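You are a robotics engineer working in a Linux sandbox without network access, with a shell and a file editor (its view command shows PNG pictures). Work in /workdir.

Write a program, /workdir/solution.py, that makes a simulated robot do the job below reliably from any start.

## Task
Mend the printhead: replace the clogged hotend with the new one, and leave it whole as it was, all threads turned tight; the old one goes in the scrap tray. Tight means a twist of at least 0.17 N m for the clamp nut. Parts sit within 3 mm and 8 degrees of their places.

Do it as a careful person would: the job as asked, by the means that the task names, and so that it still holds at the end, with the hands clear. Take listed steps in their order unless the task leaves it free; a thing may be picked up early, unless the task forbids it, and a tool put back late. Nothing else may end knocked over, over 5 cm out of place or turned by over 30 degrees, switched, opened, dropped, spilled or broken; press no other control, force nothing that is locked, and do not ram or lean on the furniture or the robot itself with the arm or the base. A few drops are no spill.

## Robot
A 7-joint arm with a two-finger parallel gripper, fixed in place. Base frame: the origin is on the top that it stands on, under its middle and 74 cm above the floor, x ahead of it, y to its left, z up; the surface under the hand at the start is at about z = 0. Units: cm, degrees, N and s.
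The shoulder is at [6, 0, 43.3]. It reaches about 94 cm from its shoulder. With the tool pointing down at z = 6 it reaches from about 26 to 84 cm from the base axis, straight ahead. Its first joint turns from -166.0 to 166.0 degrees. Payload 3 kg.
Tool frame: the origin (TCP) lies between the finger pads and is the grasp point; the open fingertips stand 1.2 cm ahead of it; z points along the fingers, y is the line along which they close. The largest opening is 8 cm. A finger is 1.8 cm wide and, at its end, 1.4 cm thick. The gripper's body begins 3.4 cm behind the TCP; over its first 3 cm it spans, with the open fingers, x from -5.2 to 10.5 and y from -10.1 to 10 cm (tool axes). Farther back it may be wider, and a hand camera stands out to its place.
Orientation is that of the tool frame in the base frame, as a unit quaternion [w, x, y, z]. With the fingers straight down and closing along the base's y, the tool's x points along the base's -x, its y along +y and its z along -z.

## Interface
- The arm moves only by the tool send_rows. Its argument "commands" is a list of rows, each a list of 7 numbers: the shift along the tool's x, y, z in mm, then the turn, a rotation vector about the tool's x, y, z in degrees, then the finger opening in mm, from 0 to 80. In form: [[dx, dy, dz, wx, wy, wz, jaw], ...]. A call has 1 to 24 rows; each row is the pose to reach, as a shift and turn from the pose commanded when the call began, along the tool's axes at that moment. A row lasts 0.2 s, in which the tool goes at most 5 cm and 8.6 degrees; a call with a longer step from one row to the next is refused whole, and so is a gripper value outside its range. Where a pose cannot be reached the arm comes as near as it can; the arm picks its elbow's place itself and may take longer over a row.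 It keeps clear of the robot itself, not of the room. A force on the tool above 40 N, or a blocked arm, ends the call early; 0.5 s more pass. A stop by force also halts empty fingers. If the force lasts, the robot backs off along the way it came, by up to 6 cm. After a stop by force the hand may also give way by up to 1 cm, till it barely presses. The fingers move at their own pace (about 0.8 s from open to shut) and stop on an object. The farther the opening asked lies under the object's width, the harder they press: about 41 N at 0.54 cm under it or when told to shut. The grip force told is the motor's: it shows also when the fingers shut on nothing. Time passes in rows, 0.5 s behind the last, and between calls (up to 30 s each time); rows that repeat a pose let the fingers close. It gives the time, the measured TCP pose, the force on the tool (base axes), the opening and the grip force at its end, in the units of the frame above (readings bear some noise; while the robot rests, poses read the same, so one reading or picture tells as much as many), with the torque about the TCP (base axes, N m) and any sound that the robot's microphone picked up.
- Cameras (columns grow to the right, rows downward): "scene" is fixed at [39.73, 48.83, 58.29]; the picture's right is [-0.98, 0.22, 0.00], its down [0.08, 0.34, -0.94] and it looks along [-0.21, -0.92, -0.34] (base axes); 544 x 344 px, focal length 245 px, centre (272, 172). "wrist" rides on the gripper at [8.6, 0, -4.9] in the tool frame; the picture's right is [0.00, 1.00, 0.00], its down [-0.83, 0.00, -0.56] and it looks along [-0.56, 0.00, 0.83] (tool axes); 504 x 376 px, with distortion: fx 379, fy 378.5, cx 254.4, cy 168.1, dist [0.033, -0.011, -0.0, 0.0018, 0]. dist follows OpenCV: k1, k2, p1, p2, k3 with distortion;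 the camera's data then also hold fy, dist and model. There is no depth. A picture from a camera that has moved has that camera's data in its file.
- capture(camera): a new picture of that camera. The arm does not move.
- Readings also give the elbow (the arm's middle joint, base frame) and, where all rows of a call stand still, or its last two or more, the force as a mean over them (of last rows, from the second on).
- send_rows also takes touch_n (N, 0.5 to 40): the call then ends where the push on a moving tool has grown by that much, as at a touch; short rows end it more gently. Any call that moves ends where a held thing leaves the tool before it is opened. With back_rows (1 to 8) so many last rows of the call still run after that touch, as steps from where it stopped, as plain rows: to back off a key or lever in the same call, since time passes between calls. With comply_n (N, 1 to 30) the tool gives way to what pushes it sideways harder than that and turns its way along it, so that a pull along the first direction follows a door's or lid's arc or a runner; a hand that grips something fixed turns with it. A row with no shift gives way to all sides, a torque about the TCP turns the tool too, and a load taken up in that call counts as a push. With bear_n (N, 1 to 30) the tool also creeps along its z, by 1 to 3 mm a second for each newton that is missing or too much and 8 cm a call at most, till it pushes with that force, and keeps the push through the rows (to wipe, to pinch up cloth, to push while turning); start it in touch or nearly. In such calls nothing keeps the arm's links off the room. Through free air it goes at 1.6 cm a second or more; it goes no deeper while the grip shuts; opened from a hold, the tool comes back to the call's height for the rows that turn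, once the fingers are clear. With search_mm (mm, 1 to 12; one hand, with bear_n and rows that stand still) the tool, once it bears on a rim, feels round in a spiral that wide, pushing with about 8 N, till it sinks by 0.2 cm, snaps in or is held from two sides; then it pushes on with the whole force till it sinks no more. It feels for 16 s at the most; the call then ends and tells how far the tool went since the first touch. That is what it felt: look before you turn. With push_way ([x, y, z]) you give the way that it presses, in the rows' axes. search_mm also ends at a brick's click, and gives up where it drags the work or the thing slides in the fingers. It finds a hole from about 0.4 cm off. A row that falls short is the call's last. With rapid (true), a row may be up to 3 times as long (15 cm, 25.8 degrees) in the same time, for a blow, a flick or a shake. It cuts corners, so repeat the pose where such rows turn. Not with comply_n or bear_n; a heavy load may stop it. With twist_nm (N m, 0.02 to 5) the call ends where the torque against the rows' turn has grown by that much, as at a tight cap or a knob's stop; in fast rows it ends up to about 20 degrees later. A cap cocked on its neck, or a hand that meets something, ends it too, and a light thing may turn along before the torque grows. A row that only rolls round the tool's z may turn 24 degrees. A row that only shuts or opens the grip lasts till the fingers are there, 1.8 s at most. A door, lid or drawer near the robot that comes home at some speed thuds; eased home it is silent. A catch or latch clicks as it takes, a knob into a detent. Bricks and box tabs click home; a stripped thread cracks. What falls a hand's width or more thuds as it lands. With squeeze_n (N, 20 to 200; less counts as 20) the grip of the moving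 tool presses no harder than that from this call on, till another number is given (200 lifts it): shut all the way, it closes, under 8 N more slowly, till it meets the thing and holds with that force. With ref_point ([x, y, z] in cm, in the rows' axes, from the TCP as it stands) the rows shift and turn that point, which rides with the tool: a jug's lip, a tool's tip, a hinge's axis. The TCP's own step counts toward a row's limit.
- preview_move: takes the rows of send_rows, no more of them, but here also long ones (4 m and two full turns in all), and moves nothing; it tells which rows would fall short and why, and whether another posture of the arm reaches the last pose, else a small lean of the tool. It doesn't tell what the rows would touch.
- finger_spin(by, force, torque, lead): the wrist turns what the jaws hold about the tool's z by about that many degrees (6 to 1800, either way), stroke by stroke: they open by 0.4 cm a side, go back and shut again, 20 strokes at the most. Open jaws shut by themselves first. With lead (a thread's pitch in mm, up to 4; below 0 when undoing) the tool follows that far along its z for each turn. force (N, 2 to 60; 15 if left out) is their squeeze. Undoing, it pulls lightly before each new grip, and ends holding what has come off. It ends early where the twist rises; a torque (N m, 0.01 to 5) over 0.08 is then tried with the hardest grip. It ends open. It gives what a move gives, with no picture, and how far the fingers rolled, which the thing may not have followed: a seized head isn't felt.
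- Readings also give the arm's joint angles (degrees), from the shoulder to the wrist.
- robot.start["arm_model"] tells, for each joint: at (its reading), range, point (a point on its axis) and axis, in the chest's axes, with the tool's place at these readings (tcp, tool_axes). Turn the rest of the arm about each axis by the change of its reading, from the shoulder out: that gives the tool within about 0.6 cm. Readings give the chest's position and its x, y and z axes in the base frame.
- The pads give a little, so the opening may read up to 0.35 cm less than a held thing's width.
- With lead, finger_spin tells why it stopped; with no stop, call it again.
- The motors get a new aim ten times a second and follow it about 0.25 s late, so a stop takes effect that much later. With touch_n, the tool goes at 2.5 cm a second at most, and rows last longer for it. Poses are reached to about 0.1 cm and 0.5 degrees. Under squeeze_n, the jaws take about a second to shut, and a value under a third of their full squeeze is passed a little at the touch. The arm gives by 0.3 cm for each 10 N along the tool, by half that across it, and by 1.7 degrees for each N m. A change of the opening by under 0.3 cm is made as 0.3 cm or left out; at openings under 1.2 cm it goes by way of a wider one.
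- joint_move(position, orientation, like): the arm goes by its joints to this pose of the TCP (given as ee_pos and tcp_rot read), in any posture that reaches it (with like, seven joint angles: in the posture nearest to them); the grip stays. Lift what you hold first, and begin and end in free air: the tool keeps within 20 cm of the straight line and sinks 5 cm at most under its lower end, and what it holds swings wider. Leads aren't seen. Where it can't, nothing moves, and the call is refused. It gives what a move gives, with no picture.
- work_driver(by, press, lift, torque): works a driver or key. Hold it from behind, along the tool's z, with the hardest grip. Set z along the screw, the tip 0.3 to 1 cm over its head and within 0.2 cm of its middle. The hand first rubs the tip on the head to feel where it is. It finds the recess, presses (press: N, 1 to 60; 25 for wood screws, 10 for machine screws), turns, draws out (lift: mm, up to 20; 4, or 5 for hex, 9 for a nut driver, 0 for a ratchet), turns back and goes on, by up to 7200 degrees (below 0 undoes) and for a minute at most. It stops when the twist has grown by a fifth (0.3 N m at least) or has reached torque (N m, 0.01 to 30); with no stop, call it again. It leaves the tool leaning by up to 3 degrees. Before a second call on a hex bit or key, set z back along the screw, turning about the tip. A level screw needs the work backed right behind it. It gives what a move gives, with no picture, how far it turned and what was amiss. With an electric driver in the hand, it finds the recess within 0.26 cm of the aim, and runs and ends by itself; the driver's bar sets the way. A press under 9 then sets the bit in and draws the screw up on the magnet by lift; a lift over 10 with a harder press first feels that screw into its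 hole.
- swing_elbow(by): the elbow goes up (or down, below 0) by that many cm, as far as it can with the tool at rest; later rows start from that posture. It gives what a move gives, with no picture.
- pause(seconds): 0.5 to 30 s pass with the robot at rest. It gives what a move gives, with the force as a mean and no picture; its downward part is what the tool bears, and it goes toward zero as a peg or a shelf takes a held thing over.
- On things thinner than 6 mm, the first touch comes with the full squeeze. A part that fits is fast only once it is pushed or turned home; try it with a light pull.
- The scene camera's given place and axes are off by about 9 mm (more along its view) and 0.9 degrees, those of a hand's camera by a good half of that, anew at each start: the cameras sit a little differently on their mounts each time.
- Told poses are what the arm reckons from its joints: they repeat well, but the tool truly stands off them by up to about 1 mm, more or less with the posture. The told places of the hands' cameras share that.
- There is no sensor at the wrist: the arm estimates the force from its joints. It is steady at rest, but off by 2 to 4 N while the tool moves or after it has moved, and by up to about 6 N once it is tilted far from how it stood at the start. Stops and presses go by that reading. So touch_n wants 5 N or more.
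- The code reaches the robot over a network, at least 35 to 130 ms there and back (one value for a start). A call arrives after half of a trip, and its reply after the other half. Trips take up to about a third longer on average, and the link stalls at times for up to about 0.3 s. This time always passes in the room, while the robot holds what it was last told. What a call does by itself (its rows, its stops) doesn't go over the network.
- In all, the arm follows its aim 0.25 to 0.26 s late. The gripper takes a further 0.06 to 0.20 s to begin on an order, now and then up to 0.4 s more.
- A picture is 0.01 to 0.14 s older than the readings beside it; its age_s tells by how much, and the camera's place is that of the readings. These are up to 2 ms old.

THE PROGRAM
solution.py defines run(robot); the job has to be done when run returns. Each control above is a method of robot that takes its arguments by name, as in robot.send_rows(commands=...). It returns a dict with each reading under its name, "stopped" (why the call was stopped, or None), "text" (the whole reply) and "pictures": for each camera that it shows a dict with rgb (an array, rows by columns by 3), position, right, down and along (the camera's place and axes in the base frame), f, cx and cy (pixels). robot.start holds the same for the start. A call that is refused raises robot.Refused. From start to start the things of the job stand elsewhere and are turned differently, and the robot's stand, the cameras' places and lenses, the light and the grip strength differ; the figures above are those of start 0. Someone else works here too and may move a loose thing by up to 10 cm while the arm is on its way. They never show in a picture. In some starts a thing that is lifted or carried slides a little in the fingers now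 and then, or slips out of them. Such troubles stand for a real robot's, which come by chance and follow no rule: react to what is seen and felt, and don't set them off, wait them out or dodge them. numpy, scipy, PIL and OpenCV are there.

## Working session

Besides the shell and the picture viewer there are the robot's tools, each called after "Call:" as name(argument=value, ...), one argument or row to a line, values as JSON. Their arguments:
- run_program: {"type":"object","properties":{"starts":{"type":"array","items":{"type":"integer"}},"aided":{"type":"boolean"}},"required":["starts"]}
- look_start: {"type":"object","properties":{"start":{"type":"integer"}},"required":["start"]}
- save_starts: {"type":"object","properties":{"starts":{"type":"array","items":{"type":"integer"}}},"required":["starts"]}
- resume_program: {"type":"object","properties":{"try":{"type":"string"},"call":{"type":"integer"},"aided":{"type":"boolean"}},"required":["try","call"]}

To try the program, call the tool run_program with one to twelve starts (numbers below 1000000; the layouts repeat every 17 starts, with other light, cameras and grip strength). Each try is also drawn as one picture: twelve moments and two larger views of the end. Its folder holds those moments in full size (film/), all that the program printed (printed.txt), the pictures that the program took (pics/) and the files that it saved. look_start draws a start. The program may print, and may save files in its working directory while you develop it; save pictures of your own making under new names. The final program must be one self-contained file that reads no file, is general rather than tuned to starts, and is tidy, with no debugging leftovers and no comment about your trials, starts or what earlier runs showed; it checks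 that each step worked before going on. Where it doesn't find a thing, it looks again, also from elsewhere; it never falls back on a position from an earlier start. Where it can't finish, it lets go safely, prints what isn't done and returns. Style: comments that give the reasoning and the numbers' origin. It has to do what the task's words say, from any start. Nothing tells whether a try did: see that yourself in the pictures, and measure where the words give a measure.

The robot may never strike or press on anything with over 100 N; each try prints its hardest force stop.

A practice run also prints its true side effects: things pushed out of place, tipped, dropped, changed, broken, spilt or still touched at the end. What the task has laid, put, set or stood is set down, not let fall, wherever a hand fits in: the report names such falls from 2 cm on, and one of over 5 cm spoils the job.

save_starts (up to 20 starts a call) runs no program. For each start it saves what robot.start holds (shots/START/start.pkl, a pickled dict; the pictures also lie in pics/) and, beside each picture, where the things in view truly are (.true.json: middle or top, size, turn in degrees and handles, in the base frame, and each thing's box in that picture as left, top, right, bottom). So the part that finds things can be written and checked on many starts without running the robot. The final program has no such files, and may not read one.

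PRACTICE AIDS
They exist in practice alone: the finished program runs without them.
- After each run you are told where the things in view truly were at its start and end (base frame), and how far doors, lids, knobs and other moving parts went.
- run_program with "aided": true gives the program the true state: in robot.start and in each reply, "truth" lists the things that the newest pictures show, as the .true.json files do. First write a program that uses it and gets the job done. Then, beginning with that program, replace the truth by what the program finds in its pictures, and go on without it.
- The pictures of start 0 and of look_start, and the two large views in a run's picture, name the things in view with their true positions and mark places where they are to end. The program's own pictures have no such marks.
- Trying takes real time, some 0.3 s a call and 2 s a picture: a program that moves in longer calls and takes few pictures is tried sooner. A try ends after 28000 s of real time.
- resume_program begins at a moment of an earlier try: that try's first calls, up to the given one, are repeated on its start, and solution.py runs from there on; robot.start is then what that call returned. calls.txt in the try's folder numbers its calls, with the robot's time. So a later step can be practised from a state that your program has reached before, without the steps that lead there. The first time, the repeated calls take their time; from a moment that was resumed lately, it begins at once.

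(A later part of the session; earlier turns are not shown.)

Call:
run_program(
  starts=[112,113,114,115,116,117,118,119,120,121,122,123],
  aided=true,
)

```text
start 112: the program ran to its end; ended at 1128 s after 384 calls; force stops 0; side effects: none; picture: runs/031_start112/film.png
truly, at the start (base frame, cm): new hotend middle [28.4, 4.9, 1.1], turned -155.0 degrees; fan cover middle [47.4, 9.2, 5.1], turned -135.0 degrees; clogged hotend middle [46.2, 10.4, 3.3], turned -135.0 degrees; scrap tray top [69.3, 28.3, 0.4], turned -135.0 degrees; printhead leaflet middle [62.9, -6.8, 13.3], turned -138.0 degrees; scrap tray middle [69.3, 28.3, 1.3], turned -135.0 degrees
truly, at the end (base frame, cm): new hotend middle [46.2, 10.4, 3.3], turned -135.0 degrees; fan cover middle [47.4, 9.2, 5.1], turned -135.0 degrees; clogged hotend middle [69.3, 28.0, 1.5], turned -111.0 degrees; scrap tray top [69.3, 28.3, 0.4], turned -135.0 degrees; printhead leaflet middle [62.9, -6.8, 13.3], turned -138.0 degrees; scrap tray middle [69.3, 28.3, 1.3], turned -135.0 degrees
[15.9 -8.   0.  29.7]
 FIND #55 c235 new hotend False [0.4, 0.0, 0.0] 
  REACH install:hotn/pick_up:hotn/locate:hotn/inspect:hotn [39.86, 2.65, 24.25] [26.3, -13.9, -25.3, 166.9, -13.1, 26.1, -31.3] ['out of reach, approached as far as the arm can: row 1']
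  REACH install:hotn/pick_up:hotn/locate:hotn/inspect:hotn [39.86, 2.65, 24.25] [26.3, -13.9, -25.3, 166.9, -13.1, 26.1, -31.3] ['out of reach, approached as far as the arm can: row 1']
  REACH install:hotn/pick_up:hotn/locate:hotn/inspect:hotn [39.86, 2.65, 24.25] [26.3, -13.9, -25.3, 166.9, -13.1, 26.1, -31.3] ['out of reach, approached as far as the arm can: row 1']
  REACH install:hotn/pick_up:hotn/locate:hotn/inspect:hotn [39.86, 2.65, 24.25] [26.3, -13.9, -25.3, 166.9, -13.1, 26.1, -31.3] ['out of reach, approached as far as the arm can: row 1']
  REACH install:hotn/pick_up:hotn/locate:hotn/inspect:hotn [40.03, -0.48, 27.08] [27.1, -21.1, -32.5, 165.7, -20.5, 34.1, -111.1] ['out of reach, approached as far as the arm can: row 1']
  REACH install:hotn/pick_up:hotn/locate:hotn/inspect:hotn [40.02, -0.48, 27.07] [10.3, -18.9, -12.9, 166.2, -8.0, 32.5, -119.8] ['out of reach, approached as far as the arm can: row 1']
 INSPECT #61 c254 new hotend True 2 0.42 [15.9 -8.   1.1] [-0.  0.  1.] ok
SLIP install:hotn at [11.6 -5.6  4.5] 
  REACH install:hotn/recover/inspect:hotn [39.63, 4.8, 24.18] [32.2, -13.9, -27.8, 166.6, -14.1, 26.6, -1.9] ['out of reach, approached as far as the arm can: row 1']
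  REACH install:hotn/recover/inspect:hotn [39.63, 4.79, 24.18] [32.2, -13.9, -27.8, 166.6, -14.1, 26.6, -1.9] ['out of reach, approached as far as the arm can: row 1']
  REACH install:hotn/recover/inspect:hotn [39.63, 4.8, 24.18] [32.2, -13.9, -27.8, 166.6, -14.1, 26.6, -1.9] ['out of reach, approached as far as the arm can: row 1']
  REACH install:hotn/recover/inspect:hotn [39.63, 4.79, 24.18] [32.2, -13.9, -27.8, 166.6, -14.1, 26.6, -1.9] ['out of reach, approached as far as the arm can: row 1']
  REACH install:hotn/recover/inspect:hotn [40.05, 0.27, 27.14] [32.7, -22.3, -37.6, 165.5, -24.0, 34.8, -82.4] ['out of reach, approached as far as the arm can: row 1']
  REACH install:hotn/recover/inspect:hotn [40.05, 0.28, 27.13] [17.9, -19.6, -20.3, 166.1, -12.5, 32.8, -90.5] ['out of reach, approached as far as the arm can: row 1']
 INSPECT #69 c285 new hotend True 2 0.54 [13.8 -7.1  1.1] [-0.  0.  1.] ok
The new hotend is in, the clamp is tight, the cover is on and the old hotend lies in the tray.
twist [48.2 74.1]

start 113: the program ran to its end; ended at 1036 s after 352 calls; force stops 0; side effects: none; picture: runs/031_start113/film.png
truly, at the start (base frame, cm): new hotend middle [11.2, -30.4, 1.1], turned 172.0 degrees; fan cover middle [16.3, -47.4, 5.1], turned 135.0 degrees; clogged hotend middle [17.4, -46.2, 3.3], turned 135.0 degrees; scrap tray top [35.4, -69.3, 0.4], turned 135.0 degrees; test cube middle [-36.1, -43.1, 1.3], turned 155.0 degrees; test cube middle [-38.2, -36.8, 1.3], turned -160.0 degrees; printhead leaflet middle [-2.0, -74.3, 13.3], turned 134.0 degrees; printed pot middle [-48.1, -32.5, 3.5], turned 135.0 degrees
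truly, at the end (base frame, cm): new hotend middle [17.5, -46.2, 3.3], turned 135.0 degrees; fan cover middle [16.3, -47.4, 5.1], turned 135.0 degrees; clogged hotend middle [35.1, -69.2, 1.5], turned -22.0 degrees; scrap tray top [35.4, -69.4, 0.4], turned 135.0 degrees; printhead leaflet middle [-2.0, -74.3, 13.3], turned 134.0 degrees; scrap tray middle [35.4, -69.4, 1.3], turned 135.0 degrees
4, -42.85, 24.16] [-32.0, 4.8, -39.0, 147.0, 6.1, 29.3, 48.8] ['out of reach, approached as far as the arm can: row 1']
  REACH install:covf/recover/inspect:covf [20.04, -42.85, 24.16] [-32.0, 4.8, -39.0, 147.0, 6.1, 29.3, 48.7] ['out of reach, approached as far as the arm can: row 1']
  REACH install:covf/recover/inspect:covf [13.56, -43.4, 24.26] [-41.4, 2.8, -38.2, 148.8, 3.9, 29.0, -37.7] ['out of reach, approached as far as the arm can: row 1']
  REACH install:covf/recover/inspect:covf [13.56, -43.4, 24.26] [-41.4, 2.8, -38.2, 148.8, 3.9, 29.0, -37.7] ['out of reach, approached as far as the arm can: row 1']
  REACH install:covf/recover/inspect:covf [13.56, -43.4, 24.26] [-41.4, 2.8, -38.2, 148.8, 3.9, 29.0, -37.7] ['out of reach, approached as far as the arm can: row 1']
  REACH install:covf/recover/inspect:covf [13.56, -43.4, 24.26] [-41.4, 2.8, -38.2, 148.8, 3.9, 29.0, -37.7] ['out of reach, approached as far as the arm can: row 1']
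  REACH install:covf/recover/inspect:covf [13.12, -49.71, 24.19] [-52.7, 12.1, -28.3, 136.6, 10.2, 33.6, -124.0] ['out of reach, approached as far as the arm can: row 1']
  REACH install:covf/recover/inspect:covf [13.11, -49.71, 24.19] [-52.7, 12.2, -28.3, 136.6, 10.2, 33.6, -124.0] ['out of reach, approached as far as the arm can: row 1']
  REACH install:covf/recover/inspect:covf [13.11, -49.71, 24.19] [-52.7, 12.2, -28.3, 136.6, 10.2, 33.6, -124.0] ['out of reach, approached as far as the arm can: row 1']
  REACH install:covf/recover/inspect:covf [13.11, -49.71, 24.19] [-52.7, 12.2, -28.3, 136.6, 10.2, 33.6, -124.0] ['out of reach, approached as far as the arm can: row 1']
  REACH install:covf/recover/inspect:covf [29.03, -36.74, 15.25] [-26.3, 19.6, -25.9, 147.4, 29.5, 16.8, 20.6] ['out of reach, approached as far as the arm can: row 1']
  REACH install:covf/recover/inspect:covf [29.04, -36.76, 15.26] [-49.7, 17.1, -6.7, 148.7, 6.9, 14.2, 37.1] ['out of reach, approached as far as the arm can: row 1']
 INSPECT #65 c274 fan cover True 2 0.74 [ -1.6 -16.6   2.8] [ 0.  0. -1.] ok
 GRIP #65 c279 fan cover True 5.61 lean [-0. 24. -0.] [-3.4  0.   1.2] 7.4
 DOWN install:covf #65 c286 -0.89
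 INSPECT #68 c294 fan cover True 3 0.64 [ -6.1 -21.1   4.6] [-1.  0. -0.] ok
 GRIP #68 c300 fan cover True 5.61 lean [ 0. 24.  0.] [-3.4  0.   3.7] 7.4
 INSPECT #71 c314 fan cover True 3 0.71 [ -6.  -19.9   3. ] [0. 0. 1.] ok
The new hotend is in, the clamp is tight, the cover is on and the old hotend lies in the tray.
twist [39.  57.6]

start 114: the program ran to its end; ended at 921 s after 266 calls; force stops 0; side effects: none; picture: runs/031_start114/film.png
truly, at the start (base frame, cm): new hotend middle [3.2, -33.1, 1.1], turned 125.0 degrees; fan cover middle [9.2, -47.4, 5.1], turned 135.0 degrees; clogged hotend middle [10.4, -46.2, 3.3], turned 135.0 degrees; scrap tray top [28.3, -69.3, 0.4], turned 135.0 degrees; printhead leaflet middle [-1.8, -72.7, 13.3], turned 151.0 degrees; scrap tray middle [28.3, -69.3, 1.3], turned 135.0 degrees
truly, at the end (base frame, cm): new hotend middle [10.4, -46.2, 3.3], turned 135.0 degrees; fan cover middle [9.2, -47.4, 5.1], turned 135.0 degrees; clogged hotend middle [27.1, -68.3, 1.5], turned 152.0 degrees; scrap tray top [28.3, -69.3, 0.4], turned 135.0 degrees; printhead leaflet middle [-1.8, -72.7, 13.3], turned 151.0 degrees; scrap tray middle [28.3, -69.3, 1.3], turned 135.0 degrees
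['out of reach, approached as far as the arm can: row 1']
  REACH install:hotn/pick_up:hotn/locate:hotn/inspect:hotn [3.6, -33.91, 24.29] [-66.1, -14.5, -32.4, 166.5, -17.0, 26.9, 17.6] ['out of reach, approached as far as the arm can: row 1']
  REACH install:hotn/pick_up:hotn/locate:hotn/inspect:hotn [3.6, -33.91, 24.29] [-66.1, -14.5, -32.4, 166.5, -17.0, 26.9, 17.6] ['out of reach, approached as far as the arm can: row 1']
  REACH install:hotn/pick_up:hotn/locate:hotn/inspect:hotn [3.6, -33.91, 24.29] [-66.1, -14.5, -32.4, 166.5, -17.0, 26.9, 17.5] ['out of reach, approached as far as the arm can: row 1']
  REACH install:hotn/pick_up:hotn/locate:hotn/inspect:hotn [-1.86, -33.12, 24.18] [-68.8, -15.3, -40.0, 166.1, -21.7, 27.6, -68.4] ['out of reach, approached as far as the arm can: row 1']
  REACH install:hotn/pick_up:hotn/locate:hotn/inspect:hotn [-1.86, -33.12, 24.18] [-68.8, -15.3, -40.0, 166.1, -21.8, 27.6, -68.4] ['out of reach, approached as far as the arm can: row 1']
  REACH install:hotn/pick_up:hotn/locate:hotn/inspect:hotn [-1.86, -33.12, 24.18] [-68.8, -15.3, -40.0, 166.1, -21.8, 27.6, -68.4] ['out of reach, approached as far as the arm can: row 1']
  REACH install:hotn/pick_up:hotn/locate:hotn/inspect:hotn [-1.87, -33.12, 24.18] [-68.8, -15.3, -40.0, 166.1, -21.8, 27.6, -68.4] ['out of reach, approached as far as the arm can: row 1']
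  REACH install:hotn/pick_up:hotn/locate:hotn/inspect:hotn [0.79, -37.31, 24.19] [-45.9, -11.2, -56.3, 159.8, -20.2, 28.0, -143.9] ['out of reach, approached as far as the arm can: row 1']
  REACH install:hotn/pick_up:hotn/locate:hotn/inspect:hotn [0.79, -37.31, 24.19] [-45.9, -11.2, -56.3, 159.8, -20.2, 28.0, -143.9] ['out of reach, approached as far as the arm can: row 1']
  REACH install:hotn/pick_up:hotn/locate:hotn/inspect:hotn [0.79, -37.31, 24.19] [-45.9, -11.2, -56.3, 159.8, -20.2, 28.0, -143.9] ['out of reach, approached as far as the arm can: row 1']
  REACH install:hotn/pick_up:hotn/locate:hotn/inspect:hotn [0.79, -37.31, 24.19] [-45.9, -11.2, -56.3, 159.8, -20.2, 28.0, -143.9] ['out of reach, approached as far as the arm can: row 1']
  REACH install:hotn/pick_up:hotn/locate:hotn/inspect:hotn [13.04, -33.22, 13.54] [-51.7, 14.9, -15.3, 161.3, 45.1, 5.7, 38.4] ['out of reach, approached as far as the arm can: row 1']
 INSPECT #40 c157 new hotend True 2 0.6 [ 11.4 -15.4   1.1] [0. 0. 1.] ok
The new hotend is in, the clamp is tight, the cover is on and the old hotend lies in the tray.
twist [56.3 57.7]

start 115: the program ran to its end; ended at 945 s after 294 calls; force stops 0; side effects: none; picture: runs/031_start115/film.png
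truly, at the start (base frame, cm): new hotend middle [35.8, 24.2, 1.1], turned -80.0 degrees; fan cover middle [32.0, 45.0, 5.1], turned -90.0 degrees; clogged hotend middle [30.4, 45.0, 3.3], turned -90.0 degrees; scrap tray top [34.0, 74.0, 0.4], turned -90.0 degrees; scrap tray middle [34.0, 74.0, 1.3], turned -90.0 degrees; printhead leaflet middle [60.9, 48.5, 13.3], turned -95.0 degrees
truly, at the end (base frame, cm): new hotend middle [30.3, 44.9, 3.3], turned -88.0 degrees; fan cover middle [32.0, 45.0, 5.1], turned -90.0 degrees; clogged hotend middle [33.8, 72.8, 1.5], turned 159.0 degrees; scrap tray top [34.0, 74.0, 0.4], turned -90.0 degrees; printhead leaflet middle [60.9, 48.5, 13.3], turned -95.0 degrees; scrap tray middle [34.0, 74.0, 1.3], turned -90.0 degrees
plan ['install:covf', 'install:barc']
  REACH survey [32.65, 45.63, 13.99] [38.6, 29.9, 18.5, 129.4, -22.9, 23.6, -14.4] ['out of reach, approached as far as the arm can: row 1']
  REACH survey [34.86, 44.91, 19.97] [42.6, 20.7, 13.9, 130.7, -9.7, 29.2, -116.2] ['out of reach, approached as far as the arm can: row 1']
  REACH survey [25.51, 43.61, 38.0] [39.8, -9.2, 25.7, 136.1, 4.9, 52.3, -27.9] ['out of reach, approached as far as the arm can: row 1']
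  REACH survey [25.51, 43.61, 38.0] [39.8, -9.2, 25.7, 136.1, 4.9, 52.3, -27.9] ['out of reach, approached as far as the arm can: row 1']
  REACH survey [25.51, 43.6, 38.0] [39.8, -9.2, 25.7, 136.1, 4.9, 52.3, -27.9] ['out of reach, approached as far as the arm can: row 1']
  REACH survey [25.51, 43.61, 38.0] [39.8, -9.2, 25.7, 136.1, 4.9, 52.3, -27.9] ['out of reach, approached as far as the arm can: row 1']
survey [32.03 44.97] -89.98 new [20.8  3.8  0.   9.5] tray [-28.7   2.2   0.  180. ]
  REACH remove:nutc/park/locate:nutc [36.14, 33.32, 13.69] [23.0, 23.1, 19.7, 143.9, -27.8, 16.1, -171.9] ['out of reach, approached as far as the arm can: row 1']
SLIP install:barc at [-0.5  1.   8.3] 
 INSPECT #33 c142 clamp bar True 16 0.7 [-10.9   2.6   0.8] [-0.  -0.8  0.6] TRUE [-10.7   2.5   0.5] tilt 0 vs 53
  REACH install:barc/recover/inspect:barc [34.7, 55.87, 13.19] [73.7, 41.0, -10.9, 107.6, 13.0, 32.6, 69.5] ['out of reach, approached as far as the arm can: row 1']
 INSPECT #36 c150 clamp bar True 2 0.59 [-10.7   2.6   0.5] [-0.  0.  1.] ok
  REACH install:barc/pick_up:barc/locate:barc [34.95, 55.69, 13.55] [42.2, 42.4, 20.7, 106.9, -25.0, 35.5, -98.2] ['out of reach, approached as far as the arm can: row 1']
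 GRIP #39 c163 clamp bar True 6.58 lean [-0. -6.  0.] [0.  0.  0.5] 8.0
SLIP install:covf at [ -0.6 -16.8   6.4] 
 INSPECT #61 c256 fan cover True 2 0.67 [  0.1 -16.8   3. ] [-0.  0.  1.] ok
The new hotend is in, the clamp is tight, the cover is on and the old hotend lies in the tray.
twist [42.3 70. ]

start 116: the program ran to its end; ended at 961 s after 284 calls; force stops 0; side effects: none; picture: runs/031_start116/film.png
truly, at the start (base frame, cm): new hotend middle [17.1, 42.3, 1.1], turned -56.0 degrees; fan cover middle [32.0, 50.0, 5.1], turned -90.0 degrees; clogged hotend middle [30.4, 50.0, 3.3], turned -90.0 degrees; scrap tray top [34.0, 79.0, 0.4], turned -90.0 degrees
truly, at the end (base frame, cm): new hotend middle [30.4, 50.0, 3.3], turned -90.0 degrees; fan cover middle [32.0, 50.0, 5.1], turned -90.0 degrees; clogged hotend middle [33.6, 77.4, 1.5], turned 154.0 degrees; scrap tray top [34.0, 79.0, 0.4], turned -90.0 degrees; printhead leaflet middle [60.8, 46.8, 13.3], turned -86.0 degrees; scrap tray middle [34.0, 79.0, 1.3], turned -90.0 degrees
plan ['install:hotn', 'remove:barc']
  REACH survey [35.54, 50.43, 20.05] [42.7, 27.5, 16.7, 119.5, -13.1, 34.8, -111.7] ['out of reach, approached as far as the arm can: row 1']
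survey [32.01 49.98] -89.88 new [  7.7 -14.9   0.   34.3] tray [ -28.7    2.1    0.  -179.9]
  REACH remove:nutc/park/locate:nutc [20.04, 52.31, 13.74] [48.4, 33.1, 23.8, 125.8, -29.4, 26.6, -174.7] ['out of reach, approached as far as the arm can: row 1']
SLIP remove:barc at [-14.5  -0.2   4.1] 
  REACH remove:barc/recover/inspect:barc [27.18, 63.24, 24.14] [89.0, 35.1, -19.7, 99.6, 14.8, 47.8, 52.5] ['out of reach, approached as far as the arm can: row 1']
 INSPECT #21 c83 clamp bar True 2 0.64 [-13.4   0.3   0.5] [-0.  0.  1.] ok
SLIP install:hotn at [-0.  -1.2  6.7] 
 INSPECT #40 c154 new hotend True 2 0.43 [ 0.1 -3.6  3.2] [ 0.4 -0.   0.9] ok
 GRIP #40 c160 new hotend True 2.13 lean [21. -0. -0.] [ 0.   -1.96  1.1 ] 3.8
  REACH install:hotn/park/inspect:hotn [15.56, 44.17, 14.16] [100.9, 22.2, -18.6, 143.9, 25.1, 16.6, 74.2] ['out of reach, approached as far as the arm can: row 1']
 INSPECT #43 c175 new hotend True 3 0.55 [  6.1 -16.    1.1] [-0.  0.  1.] ok
The new hotend is in, the clamp is tight, the cover is on and the old hotend lies in the tray.
twist [43.  66.9]

start 117: the program ran to its end; ended at 844 s after 243 calls; force stops 0; side effects: none; picture: runs/031_start117/film.png
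truly, at the start (base frame, cm): new hotend middle [22.4, -22.8, 1.1], turned 166.0 degrees; fan cover middle [40.0, -27.0, 5.1], turned 180.0 degrees; clogged hotend middle [40.0, -25.4, 3.3], turned 180.0 degrees; scrap tray top [69.0, -29.0, 0.4], turned 180.0 degrees; scrap tray middle [69.0, -29.0, 1.3], turned 180.0 degrees
truly, at the end (base frame, cm): new hotend middle [40.0, -25.3, 3.3], turned 179.0 degrees; fan cover middle [40.0, -27.0, 5.1], turned -180.0 degrees; clogged hotend middle [65.3, -31.4, 1.5], turned 29.0 degrees; scrap tray top [69.0, -29.0, 0.4], turned -180.0 degrees; printhead leaflet middle [44.9, -56.9, 13.3], turned 173.0 degrees; scrap tray middle [69.0, -29.0, 1.3], turned -180.0 degrees
plan ['remove:barc', 'remove:hotc']
  REACH survey [40.24, -30.19, 20.06] [-88.5, 15.7, 43.1, 145.0, -25.5, 25.2, -113.4] ['out of reach, approached as far as the arm can: row 1']
  REACH survey [40.26, -30.19, 20.06] [-68.2, 12.2, 24.7, 145.8, -12.7, 23.3, -122.6] ['out of reach, approached as far as the arm can: row 1']
  REACH survey [40.23, -30.16, 37.98] [-66.9, -13.1, 25.1, 140.0, 6.6, 52.2, -136.6] ['out of reach, approached as far as the arm can: row 1']
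  REACH survey [40.23, -30.16, 37.98] [-66.9, -13.1, 25.1, 140.0, 6.6, 52.2, -136.6] ['out of reach, approached as far as the arm can: row 1']
  REACH survey [40.23, -30.16, 37.98] [-66.9, -13.1, 25.1, 140.0, 6.6, 52.2, -136.6] ['out of reach, approached as far as the arm can: row 1']
  REACH survey [40.23, -30.16, 37.98] [-66.9, -13.1, 25.1, 140.0, 6.6, 52.2, -136.6] ['out of reach, approached as far as the arm can: row 1']
  REACH survey [38.83, -20.88, 37.95] [-57.1, -26.4, 24.5, 151.4, 13.3, 53.5, -43.2] ['out of reach, approached as far as the arm can: row 1']
survey [ 39.99 -26.96] -179.72 new [ 17.6  -4.2   0.  -13.6] tray [-28.7   2.1   0.  179.9]
  REACH remove:nutc/park/locate:nutc [24.21, -31.34, 13.66] [-77.8, 15.1, 11.3, 159.2, -27.4, 6.9, -159.6] ['out of reach, approached as far as the arm can: row 1']
SLIP remove:barc at [-6.9  0.9  7.5] 
  REACH remove:barc/recover/inspect:barc [48.25, -28.77, 13.39] [-11.2, 29.4, -19.5, 132.4, 26.6, 21.5, 1.7] ['out of reach, approached as far as the arm can: row 1']
 INSPECT #21 c88 clamp bar True 2 0.66 [-8.2  1.9  0.9] [ 0.1 -0.2  1. ] ok
 GRIP #21 c93 clamp bar True 1.22 lean [-12.   0.   0.] [-0.5  0.   0.7] 3.0
  REACH remove:barc/park/inspect:barc [54.12, -26.65, 13.57] [-22.3, 31.0, -5.9, 125.6, 7.6, 23.3, 70.1] ['out of reach, approached as far as the arm can: row 1']
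 INSPECT #24 c108 clamp bar True 3 0.67 [-14.1   0.1   0.5] [-0.  0.  1.] 
SLIP remove:hotc at [-28.7   2.5   6.4] 
  REACH remove:hotc/recover/inspect:hotc [65.25, -31.43, 13.86] [-40.2, 46.2, 13.5, 96.5, -15.8, 39.4, -123.5] ['out of reach, approached as far as the arm can: row 1']
 INSPECT #32 c135 clogged hotend True 2 0.52 [-25.2   4.5   1.5] [0. 0. 1.] ok
The new hotend is in, the clamp is tight, the cover is on and the old hotend lies in the tray.
twist [35.1 67.6]

start 118: the program ran to its end; ended at 907 s after 284 calls; force stops 0; side effects: none; picture: runs/031_start118/film.png
truly, at the start (base frame, cm): new hotend middle [49.5, 9.4, 1.1], turned -159.0 degrees; fan cover middle [61.5, 16.3, 5.1], turned -135.0 degrees; clogged hotend middle [60.3, 17.4, 3.3], turned -135.0 degrees; scrap tray top [83.4, 35.4, 0.4], turned -135.0 degrees
truly, at the end (base frame, cm): new hotend middle [60.3, 17.5, 3.3], turned 45.0 degrees; fan cover middle [61.5, 16.3, 5.1], turned -135.0 degrees; clogged hotend middle [82.3, 34.8, 1.5], turned 115.0 degrees; scrap tray top [83.5, 35.4, 0.4], turned -135.0 degrees; printhead leaflet middle [82.1, 1.6, 13.3], turned -147.0 degrees; scrap tray middle [83.5, 35.4, 1.3], turned -135.0 degrees
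plan ['remove:covf', 'install:hotn']
  REACH survey [64.12, 13.99, 20.01] [5.6, 28.2, 7.8, 117.0, -5.6, 35.0, -117.8] ['out of reach, approached as far as the arm can: row 1']
survey [61.52 16.34] -134.82 new [ 13.4  -3.7   0.  -24.2] tray [ -28.8    2.1    0.  -179.9]
SLIP remove:covf at [-0.1 -0.1 11.1] 
 INSPECT #14 c43 fan cover True 2 0.54 [-0.3  0.5  5.8] [-0.   0.1  1. ] ok
 GRIP #14 c48 fan cover True 5.58 lean [ 3. -0. -0.] [0.  0.  3.9] 7.4
 INSPECT #17 c61 fan cover True 3 0.79 [ -0. -20.   3.] [-0.  0.  1.] ok
  REACH remove:nutc/park/locate:nutc [46.3, 0.79, 13.71] [-15.6, 18.0, 12.1, 152.8, -20.9, 10.3, -178.6] ['out of reach, approached as far as the arm can: row 1']
  REACH remove:hotc/seated:hotc [61.14, 16.67, 14.03] [28.1, 33.7, -10.4, 119.9, 12.0, 27.4, 53.7] ['out of reach, approached as far as the arm can: row 1']
  REACH remove:hotc/scrap/inspect:hotc [71.63, 29.61, 15.36] [7.5, 53.8, 21.4, 82.1, -22.7, 48.2, -88.9] ['out of reach, approached as far as the arm can: row 1']
SLIP install:hotn at [ 0.8 -1.3  8.8] 
 INSPECT #39 c156 new hotend True 2 0.6 [  2.3 -12.1   1.1] [-0.  0.  1.] ok
 GRIP #41 c164 new hotend True 2.07 lean [  0. -18.  -0.] [0.  0.4 1.1] 3.8
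 there #60 c248 fan cover True [0.52] [ -0.1 -20.    0.   30.2]
The new hotend is in, the clamp is tight, the cover is on and the old hotend lies in the tray.
twist [38.9 60.1]

start 119: the program ran to its end; ended at 653 s after 173 calls; force stops 0; side effects: none; picture: runs/031_start119/film.png
truly, at the start (base frame, cm): new hotend middle [42.4, -30.0, 1.1], turned -142.0 degrees; fan cover middle [55.0, -32.0, 5.1], turned 180.0 degrees; clogged hotend middle [55.0, -30.4, 3.3], turned 180.0 degrees; scrap tray top [84.0, -34.0, 0.4], turned 180.0 degrees; printhead leaflet middle [61.9, -54.9, 13.3], turned -173.0 degrees
truly, at the end (base frame, cm): new hotend middle [42.4, -30.0, 1.1], turned -142.0 degrees; clamp bar middle [69.0, -32.1, 0.5], turned -150.0 degrees; clamp nut middle [33.0, -30.0, 0.7], turned 146.0 degrees; fan cover middle [55.0, -10.0, 2.9], turned 60.0 degrees; clogged hotend middle [73.3, -41.3, 1.1], turned 89.0 degrees; printhead leaflet middle [61.9, -54.9, 13.3], turned -173.0 degrees
plan ['remove:hotc', 'remove:covf']
  REACH survey [54.55, -35.68, 19.93] [-63.2, 32.2, 27.2, 114.9, -23.2, 38.3, -110.7] ['out of reach, approached as far as the arm can: row 1']
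  REACH survey [54.54, -35.72, 19.96] [-54.8, 30.3, 18.7, 115.2, -15.6, 36.9, -115.7] ['out of reach, approached as far as the arm can: row 1']
survey [ 55.01 -31.97] 179.97 new [12.6 -2.   0.  37.7] tray [-28.7   2.2   0.    0.1]
SLIP remove:covf at [-1. -9.  9.] 
  REACH remove:covf/recover/inspect:covf [55.12, -17.58, 15.23] [-43.3, 27.7, 20.9, 131.2, -23.7, 24.3, -107.9] ['out of reach, approached as far as the arm can: row 1']
 INSPECT #14 c44 fan cover True 2 0.8 [ -0.1 -14.4   2.9] [ 0.  0. -1.] ok
 GRIP #14 c49 fan cover True 5.6 lean [ 0. 24.  0.] [-3.4  0.   1.2] 7.4
 DOWN remove:covf #14 c55 -0.88
 INSPECT #17 c63 fan cover True 3 0.79 [ -2.  -20.    4.6] [-1.  0. -0.] ok
 GRIP #17 c69 fan cover True 5.6 lean [-0. 23.  0.] [-3.4  0.   3.7] 7.4
  REACH remove:covf/park/inspect:covf [54.53, -9.94, 16.13] [-39.5, 24.1, 24.5, 136.3, -25.2, 23.7, 6.4] ['out of reach, approached as far as the arm can: row 1']
  REACH remove:covf/park/inspect:covf [54.95, -10.3, 16.19] [-30.6, 23.0, 16.4, 136.1, -16.6, 22.5, -79.8] ['out of reach, approached as far as the arm can: row 1']
 INSPECT #20 c84 fan cover True 3 0.85 [  0.1 -22.    2.9] [0. 0. 1.] ok
  REACH remove:nutc/park/locate:nutc [33.35, -30.17, 13.71] [-71.9, 19.2, 17.7, 151.5, -29.7, 11.6, -173.3] ['out of reach, approached as far as the arm can: row 1']
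SLIP remove:hotc at [-17.2   1.    6.9] 
 INSPECT #32 c144 clogged hotend False 16 0.18 [-17.    1.5   6.1] [ 0.3 -0.1  0.9] TRUE [-18.3   9.3   1.1] tilt 90 vs 18
  REACH remove:hotc/recover/inspect:hotc [51.75, -44.57, 28.08] [-35.4, 25.6, -9.7, 106.8, 5.8, 47.8, 57.0] ['out of reach, approached as far as the arm can: row 1']
 INSPECT #36 c154 clogged hotend True 3 0.26 [ 1.4 15.4  1.7] [ 0.1 -0.3  0.9] TRUE [-18.3   9.3   1.1] tilt 90 vs 20
 INSPECT #39 c161 clogged hotend True 3 0.22 [ 1.3 15.9  0.8] [0.3 0.1 1. ] TRUE [-18.3   9.3   1.1] tilt 90 vs 17
 INSPECT #42 c167 clogged hotend True 3 0.23 [ 1.  17.3  1.3] [-0.2 -0.1  1. ] TRUE [-18.3   9.3   1.1] tilt 90 vs 12
Stopped, because the clogged hotend can't be picked up. Not done: take out the clogged hotend; put in the new hotend; put in the clamp bar; put in the clamp nut; put in the fan cover.
twist [32.6 51.3]

start 120: the program ran to its end; ended at 988 s after 282 calls; force stops 0; side effects: none; picture: runs/031_start120/film.png
truly, at the start (base frame, cm): new hotend middle [21.2, 36.5, 1.1], turned -114.0 degrees; fan cover middle [22.0, 50.0, 5.1], turned -90.0 degrees; clogged hotend middle [20.4, 50.0, 3.3], turned -90.0 degrees; scrap tray top [24.0, 79.0, 0.4], turned -90.0 degrees
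truly, at the end (base frame, cm): new hotend middle [20.3, 50.0, 3.3], turned -90.0 degrees; fan cover middle [22.0, 50.0, 5.1], turned -90.0 degrees; clogged hotend middle [24.2, 77.6, 1.5], turned 163.0 degrees; scrap tray top [24.0, 79.0, 0.4], turned -90.0 degrees; printhead leaflet middle [44.3, 42.5, 13.3], turned -100.0 degrees; scrap tray middle [24.0, 79.0, 1.3], turned -90.0 degrees
r as the arm can: row 1']
  REACH survey [4.91, 41.07, 38.01] [65.2, -22.0, 25.9, 147.5, 11.8, 53.4, 82.8] ['out of reach, approached as far as the arm can: row 1']
  REACH survey [4.9, 41.07, 38.0] [65.2, -22.0, 25.9, 147.5, 11.8, 53.4, 82.8] ['out of reach, approached as far as the arm can: row 1']
  REACH survey [23.4, 49.65, 14.05] [48.2, 29.9, 19.7, 129.6, -24.7, 24.0, -1.2] ['out of reach, approached as far as the arm can: row 1']
  REACH survey [25.63, 48.97, 19.97] [56.4, 19.8, 11.1, 131.7, -7.6, 29.1, -106.2] ['out of reach, approached as far as the arm can: row 1']
survey [22.08 50.  ] -90.08 new [ 13.5  -0.8   0.  -24.7] tray [ -28.7    2.2    0.  -179.9]
  REACH remove:barc/seated:barc [23.14, 52.0, 14.0] [82.5, 30.6, -9.6, 125.9, 11.4, 24.5, -25.9] ['out of reach, approached as far as the arm can: row 1']
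SLIP remove:barc at [-13.5   2.    4. ] 
  REACH remove:barc/recover/inspect:barc [19.27, 62.11, 24.27] [95.3, 29.8, -18.6, 108.1, 13.1, 43.9, 59.6] ['out of reach, approached as far as the arm can: row 1']
 INSPECT #18 c85 clamp bar True 16 0.63 [-10.    2.6   0.5] [-0.  0.  1.] TRUE [-10.    2.5   0.8] tilt 6 vs 0
 INSPECT #21 c92 clamp bar True 2 0.59 [-10.    2.5   0.9] [0.1 0.  1. ] ok
 GRIP #21 c97 clamp bar True 1.22 lean [ 2.  0. -0.] [-0.5  0.   0.7] 3.0
 INSPECT #24 c110 clamp bar True 3 0.6 [-14.    2.1   0.5] [-0.  0.  1.] ok
SLIP remove:hotc at [-0.8 -1.2  8.1] 
  REACH remove:hotc/recover/inspect:hotc [15.7, 49.92, 24.15] [106.6, 12.7, -26.8, 135.8, 9.9, 33.0, 62.2] ['out of reach, approached as far as the arm can: row 1']
  REACH remove:hotc/recover/inspect:hotc [15.7, 49.92, 24.15] [106.6, 12.7, -26.8, 135.8, 9.9, 33.0, 62.2] ['out of reach, approached as far as the arm can: row 1']
  REACH remove:hotc/recover/inspect:hotc [15.7, 49.92, 24.15] [106.6, 12.7, -26.8, 135.8, 9.9, 33.0, 62.2] ['out of reach, approached as far as the arm can: row 1']
  REACH remove:hotc/recover/inspect:hotc [15.7, 49.92, 24.15] [106.6, 12.7, -26.8, 135.8, 9.9, 33.0, 62.2] ['out of reach, approached as far as the arm can: row 1']
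  REACH remove:hotc/recover/inspect:hotc [20.35, 50.09, 15.73] [93.2, 26.1, -17.1, 131.8, 18.9, 24.1, 25.4] ['out of reach, approached as far as the arm can: row 1']
 INSPECT #32 c141 clogged hotend True 2 0.51 [-0.1 -1.7  3.3] [0. 0. 1.] ok
 GRIP #39 c174 new hotend True 2.05 lean [-0. -0. -0.] [0.  1.3 1.1] 3.8
The new hotend is in, the clamp is tight, the cover is on and the old hotend lies in the tray.
twist [44.  70.3]

start 121: the program ran to its end; ended at 961 s after 309 calls; force stops 0; side effects: none; picture: runs/031_start121/film.png
truly, at the start (base frame, cm): new hotend middle [25.3, 31.4, 1.1], turned -117.0 degrees; fan cover middle [40.3, 37.5, 5.1], turned -135.0 degrees; clogged hotend middle [39.1, 38.7, 3.3], turned -135.0 degrees; scrap tray top [62.2, 56.6, 0.4], turned -135.0 degrees; printhead leaflet middle [66.4, 25.1, 13.3], turned -124.0 degrees; test cube middle [36.1, -14.8, 1.3], turned -115.0 degrees; test cube middle [29.7, -17.0, 1.3], turned -70.0 degrees
truly, at the end (base frame, cm): new hotend middle [39.1, 38.6, 3.3], turned -133.0 degrees; fan cover middle [40.3, 37.5, 5.1], turned -135.0 degrees; clogged hotend middle [61.3, 55.7, 1.5], turned 133.0 degrees; scrap tray top [62.3, 56.6, 0.4], turned -135.0 degrees; printhead leaflet middle [66.4, 25.1, 13.3], turned -124.0 degrees; scrap tray middle [62.3, 56.6, 1.3], turned -135.0 degrees
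2.9, -76.1] ['out of reach, approached as far as the arm can: row 1']
  REACH remove:covf/recover/inspect:covf [43.11, 33.34, 24.26] [14.0, 11.3, 27.2, 137.5, -9.6, 32.9, -76.1] ['out of reach, approached as far as the arm can: row 1']
  REACH remove:covf/recover/inspect:covf [43.11, 33.34, 24.26] [14.0, 11.3, 27.2, 137.5, -9.6, 32.9, -76.1] ['out of reach, approached as far as the arm can: row 1']
  REACH remove:covf/recover/inspect:covf [40.33, 37.52, 17.67] [18.8, 23.2, 26.1, 134.5, -23.7, 26.3, -85.4] ['out of reach, approached as far as the arm can: row 1']
  REACH remove:covf/recover/inspect:covf [40.37, 37.47, 17.69] [39.3, 20.6, 7.4, 135.4, -6.6, 24.1, -97.7] ['out of reach, approached as far as the arm can: row 1']
 INSPECT #14 c66 fan cover True 2 0.59 [ 0.  -0.   5.3] [0. 0. 1.] ok
SLIP remove:nutc at [6.3 2.3 5.2] 
 INSPECT #22 c106 clamp nut False 16 0.14 [6.4 2.4 4.5] [-0.  0.  1.] TRUE [24.4  2.   0.7] tilt 0 vs 0
 INSPECT #27 c117 clamp nut True 3 0.43 [24.3  2.1  0.7] [-0.  0.  1.] ok
 there #28 c119 clamp nut False [0.0] [24.3  2.1  0.  -0. ]
 FIND #28 c119 clamp nut False [0.43, 0.0, 0.04] 
  REACH remove:nutc/pick_up:nutc/locate:nutc/inspect:nutc [25.51, 27.77, 24.13] [26.9, -14.5, 32.6, 166.8, 17.4, 26.2, 53.0] ['out of reach, approached as far as the arm can: row 1']
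  REACH remove:nutc/pick_up:nutc/locate:nutc/inspect:nutc [25.51, 27.77, 24.13] [26.9, -14.5, 32.6, 166.8, 17.4, 26.2, 53.0] ['out of reach, approached as far as the arm can: row 1']
  REACH remove:nutc/pick_up:nutc/locate:nutc/inspect:nutc [25.51, 27.77, 24.13] [26.9, -14.5, 32.6, 166.8, 17.4, 26.2, 53.0] ['out of reach, approached as far as the arm can: row 1']
  REACH remove:nutc/pick_up:nutc/locate:nutc/inspect:nutc [25.51, 27.77, 24.13] [26.9, -14.5, 32.6, 166.8, 17.4, 26.2, 53.0] ['out of reach, approached as far as the arm can: row 1']
 INSPECT #34 c136 clamp nut True 2 0.43 [24.3  2.1  0.7] [-0.  0.  1.] ok
 HELD #42 c175 clogged hotend hand [ 1.4 -0.1  0.4  0.   0.1 -0. ] first [0.2 0.  0.4 0.  0.1 0. ]
  REACH remove:hotc/scrap/inspect:hotc [55.68, 52.06, 14.83] [30.9, 54.0, 19.6, 81.9, -21.0, 47.9, -67.7] ['out of reach, approached as far as the arm can: row 1']
 there #48 c200 new hotend False [0.0] [14.9 -6.4  0.  17.7]
 there #49 c202 new hotend False [0.0] [14.9 -6.4  0.  17.7]
 FIND #49 c202 new hotend True [0.0, 0.6, 0.6] [16.9 -0.2  0.  16.5]
The new hotend is in, the clamp is tight, the cover is on and the old hotend lies in the tray.
twist [43.2 70.4]

start 122: the program ran to its end; ended at 1160 s after 347 calls; force stops 0; side effects: none; picture: runs/031_start122/film.png
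truly, at the start (base frame, cm): new hotend middle [50.1, 10.0, 1.1], turned -108.0 degrees; fan cover middle [61.5, 16.3, 5.1], turned -135.0 degrees; clogged hotend middle [60.3, 17.4, 3.3], turned -135.0 degrees; scrap tray top [83.4, 35.4, 0.4], turned -135.0 degrees; printhead leaflet middle [73.3, -10.5, 13.3], turned -137.0 degrees; test cube middle [57.3, -36.1, 1.3], turned -115.0 degrees
truly, at the end (base frame, cm): new hotend middle [60.4, 17.5, 3.3], turned -135.0 degrees; fan cover middle [61.5, 16.3, 5.1], turned -135.0 degrees; clogged hotend middle [81.8, 34.1, 1.5], turned 115.0 degrees; scrap tray top [83.4, 35.4, 0.4], turned -135.0 degrees; printhead leaflet middle [73.3, -10.5, 13.3], turned -137.0 degrees; scrap tray middle [83.4, 35.4, 1.3], turned -135.0 degrees
of reach, approached as far as the arm can: row 1']
  REACH install:barc/park/inspect:barc [48.95, -8.24, 28.12] [36.8, -6.0, -48.5, 148.7, -7.5, 35.5, -105.3] ['out of reach, approached as far as the arm can: row 1']
  REACH install:barc/park/inspect:barc [48.95, -8.24, 28.12] [36.8, -6.0, -48.5, 148.7, -7.5, 35.5, -105.3] ['out of reach, approached as far as the arm can: row 1']
  REACH install:barc/park/inspect:barc [48.95, -8.24, 28.12] [36.8, -6.0, -48.5, 148.7, -7.5, 35.5, -105.3] ['out of reach, approached as far as the arm can: row 1']
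 INSPECT #46 c201 clamp bar True 3 0.63 [25.9  8.   0.9] [ 0.  -1.  -0.2] TRUE [25.9  8.   0.8] tilt 90 vs 102
 GRIP #46 c206 clamp bar True 6.58 lean [  0. -48.   0.] [0.  0.  0.5] 8.0
 DOWN install:barc #46 c212 -0.95
  REACH install:barc/park/inspect:barc [48.56, -8.12, 28.08] [18.3, -5.3, -29.7, 149.5, -4.2, 35.1, -52.2] ['out of reach, approached as far as the arm can: row 1']
  REACH install:barc/park/inspect:barc [48.56, -8.12, 28.08] [18.3, -5.3, -29.7, 149.5, -4.2, 35.1, -52.2] ['out of reach, approached as far as the arm can: row 1']
  REACH install:barc/park/inspect:barc [48.56, -8.12, 28.08] [18.3, -5.3, -29.7, 149.5, -4.2, 35.1, -52.2] ['out of reach, approached as far as the arm can: row 1']
  REACH install:barc/park/inspect:barc [48.56, -8.12, 28.08] [18.3, -5.3, -29.7, 149.5, -4.2, 35.1, -52.2] ['out of reach, approached as far as the arm can: row 1']
  REACH install:barc/park/inspect:barc [50.43, -9.6, 27.16] [19.8, -0.2, -32.0, 145.9, 0.0, 34.1, -137.1] ['out of reach, approached as far as the arm can: row 1']
  REACH install:barc/park/inspect:barc [50.43, -9.6, 27.16] [19.8, -0.2, -32.0, 145.9, 0.0, 34.1, -137.1] ['out of reach, approached as far as the arm can: row 1']
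  REACH install:barc/park/inspect:barc [50.43, -9.6, 27.16] [19.8, -0.2, -32.0, 145.9, 0.0, 34.1, -137.1] ['out of reach, approached as far as the arm can: row 1']
  REACH install:barc/park/inspect:barc [50.43, -9.6, 27.16] [19.8, -0.2, -32.0, 145.9, 0.0, 34.1, -137.1] ['out of reach, approached as far as the arm can: row 1']
 INSPECT #49 c232 clamp bar True 3 0.59 [26.2  9.7  0.5] [0. 0. 1.] ok
  REACH install:barc/seated:hotn [61.31, 16.46, 13.78] [31.6, 34.6, -13.9, 119.3, 16.0, 28.0, 51.3] ['out of reach, approached as far as the arm can: row 1']
 GRIP #52 c244 clamp bar True 1.38 lean [-0. 24.  0.] [2.6 0.  0.7] 3.0
The new hotend is in, the clamp is tight, the cover is on and the old hotend lies in the tray.
twist [48.5 60.6]

start 123: the program ran to its end; ended at 1057 s after 346 calls; force stops 0; side effects: none; picture: runs/031_start123/film.png
truly, at the start (base frame, cm): new hotend middle [21.7, 36.8, 1.1], turned -59.0 degrees; fan cover middle [27.0, 50.0, 5.1], turned -90.0 degrees; clogged hotend middle [25.4, 50.0, 3.3], turned -90.0 degrees; scrap tray top [29.0, 79.0, 0.4], turned -90.0 degrees
truly, at the end (base frame, cm): new hotend middle [25.4, 50.1, 3.3], turned -91.0 degrees; clamp bar middle [28.0, 50.0, 4.6], turned -90.0 degrees; clamp nut middle [33.0, 34.0, 1.2], turned 60.0 degrees; fan cover middle [7.0, 52.1, 2.9], turned -90.0 degrees; clogged hotend middle [28.8, 77.5, 1.5], turned 163.0 degrees; scrap tray top [29.0, 79.1, 0.4], turned -90.0 degrees; printhead leaflet middle [55.2, 56.5, 13.3], turned -94.0 degrees
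1, 27.06] [21.8, 4.1, 30.3, 141.1, -3.6, 35.6, -115.2] ['out of reach, approached as far as the arm can: row 1']
  REACH install:nutc/park/inspect:nutc [35.23, 37.91, 27.06] [21.8, 4.1, 30.3, 141.1, -3.6, 35.6, -115.2] ['out of reach, approached as far as the arm can: row 1']
  REACH install:nutc/park/inspect:nutc [35.23, 37.91, 27.06] [21.8, 4.1, 30.3, 141.1, -3.6, 35.6, -115.2] ['out of reach, approached as far as the arm can: row 1']
 INSPECT #61 c275 clamp nut True 3 0.52 [11.9  7.9  1.2] [ 1.  -0.  -0.1] ok
 GRIP #61 c281 clamp nut True 2.34 lean [ 0.  0. -0.] [0.   0.   0.89] 4.0
 DOWN install:nutc #61 c286 -0.92
  REACH install:nutc/park/inspect:nutc [31.1, 35.61, 14.32] [18.9, 22.8, 28.9, 145.7, -38.1, 17.8, -32.3] ['out of reach, approached as far as the arm can: row 1']
  REACH install:nutc/park/inspect:nutc [31.1, 35.58, 14.29] [33.4, 20.2, 16.8, 147.1, -23.4, 14.8, -42.9] ['out of reach, approached as far as the arm can: row 1']
  REACH install:nutc/park/inspect:nutc [35.26, 36.03, 27.09] [20.3, 1.5, 30.5, 144.0, -1.4, 34.6, -143.1] ['out of reach, approached as far as the arm can: row 1']
  REACH install:nutc/park/inspect:nutc [35.26, 36.03, 27.09] [20.3, 1.5, 30.5, 144.0, -1.4, 34.6, -143.1] ['out of reach, approached as far as the arm can: row 1']
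  REACH install:nutc/park/inspect:nutc [35.26, 36.03, 27.09] [20.3, 1.5, 30.5, 144.0, -1.4, 34.6, -143.1] ['out of reach, approached as far as the arm can: row 1']
  REACH install:nutc/park/inspect:nutc [35.26, 36.03, 27.09] [20.3, 1.5, 30.5, 144.0, -1.4, 34.6, -143.1] ['out of reach, approached as far as the arm can: row 1']
 INSPECT #64 c300 clamp nut True 3 0.56 [14.1  8.1  1.3] [ 1.   0.  -0.1] ok
 GRIP #64 c306 clamp nut True 2.34 lean [ 0.  0. -0.] [0.   0.   0.89] 4.0
 DOWN install:nutc #64 c311 -0.88
  REACH install:nutc/park/inspect:nutc [30.7, 35.6, 14.41] [38.9, 19.2, 13.0, 147.9, -15.2, 14.2, 0.9] ['out of reach, approached as far as the arm can: row 1']
  REACH install:nutc/park/inspect:nutc [31.11, 35.76, 14.34] [36.3, 19.9, 14.7, 147.0, -20.4, 14.8, -74.9] ['out of reach, approached as far as the arm can: row 1']
 INSPECT #67 c321 clamp nut True 3 0.48 [14.1  8.1  1.3] [1. 0. 0.] ok
 GRIP #67 c327 clamp nut True 2.34 lean [-0.  0. -0.] [0.   0.   0.89] 4.0
 DOWN install:nutc #67 c332 -0.82
 INSPECT #70 c340 clamp nut True 3 0.57 [15.9  5.9  1.2] [ 1.   0.  -0.1] ok
Stopped, because the clamp nut doesn't go home. Not done: put in the clamp nut; put in the fan cover.
twist [44.3 68.9]
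```

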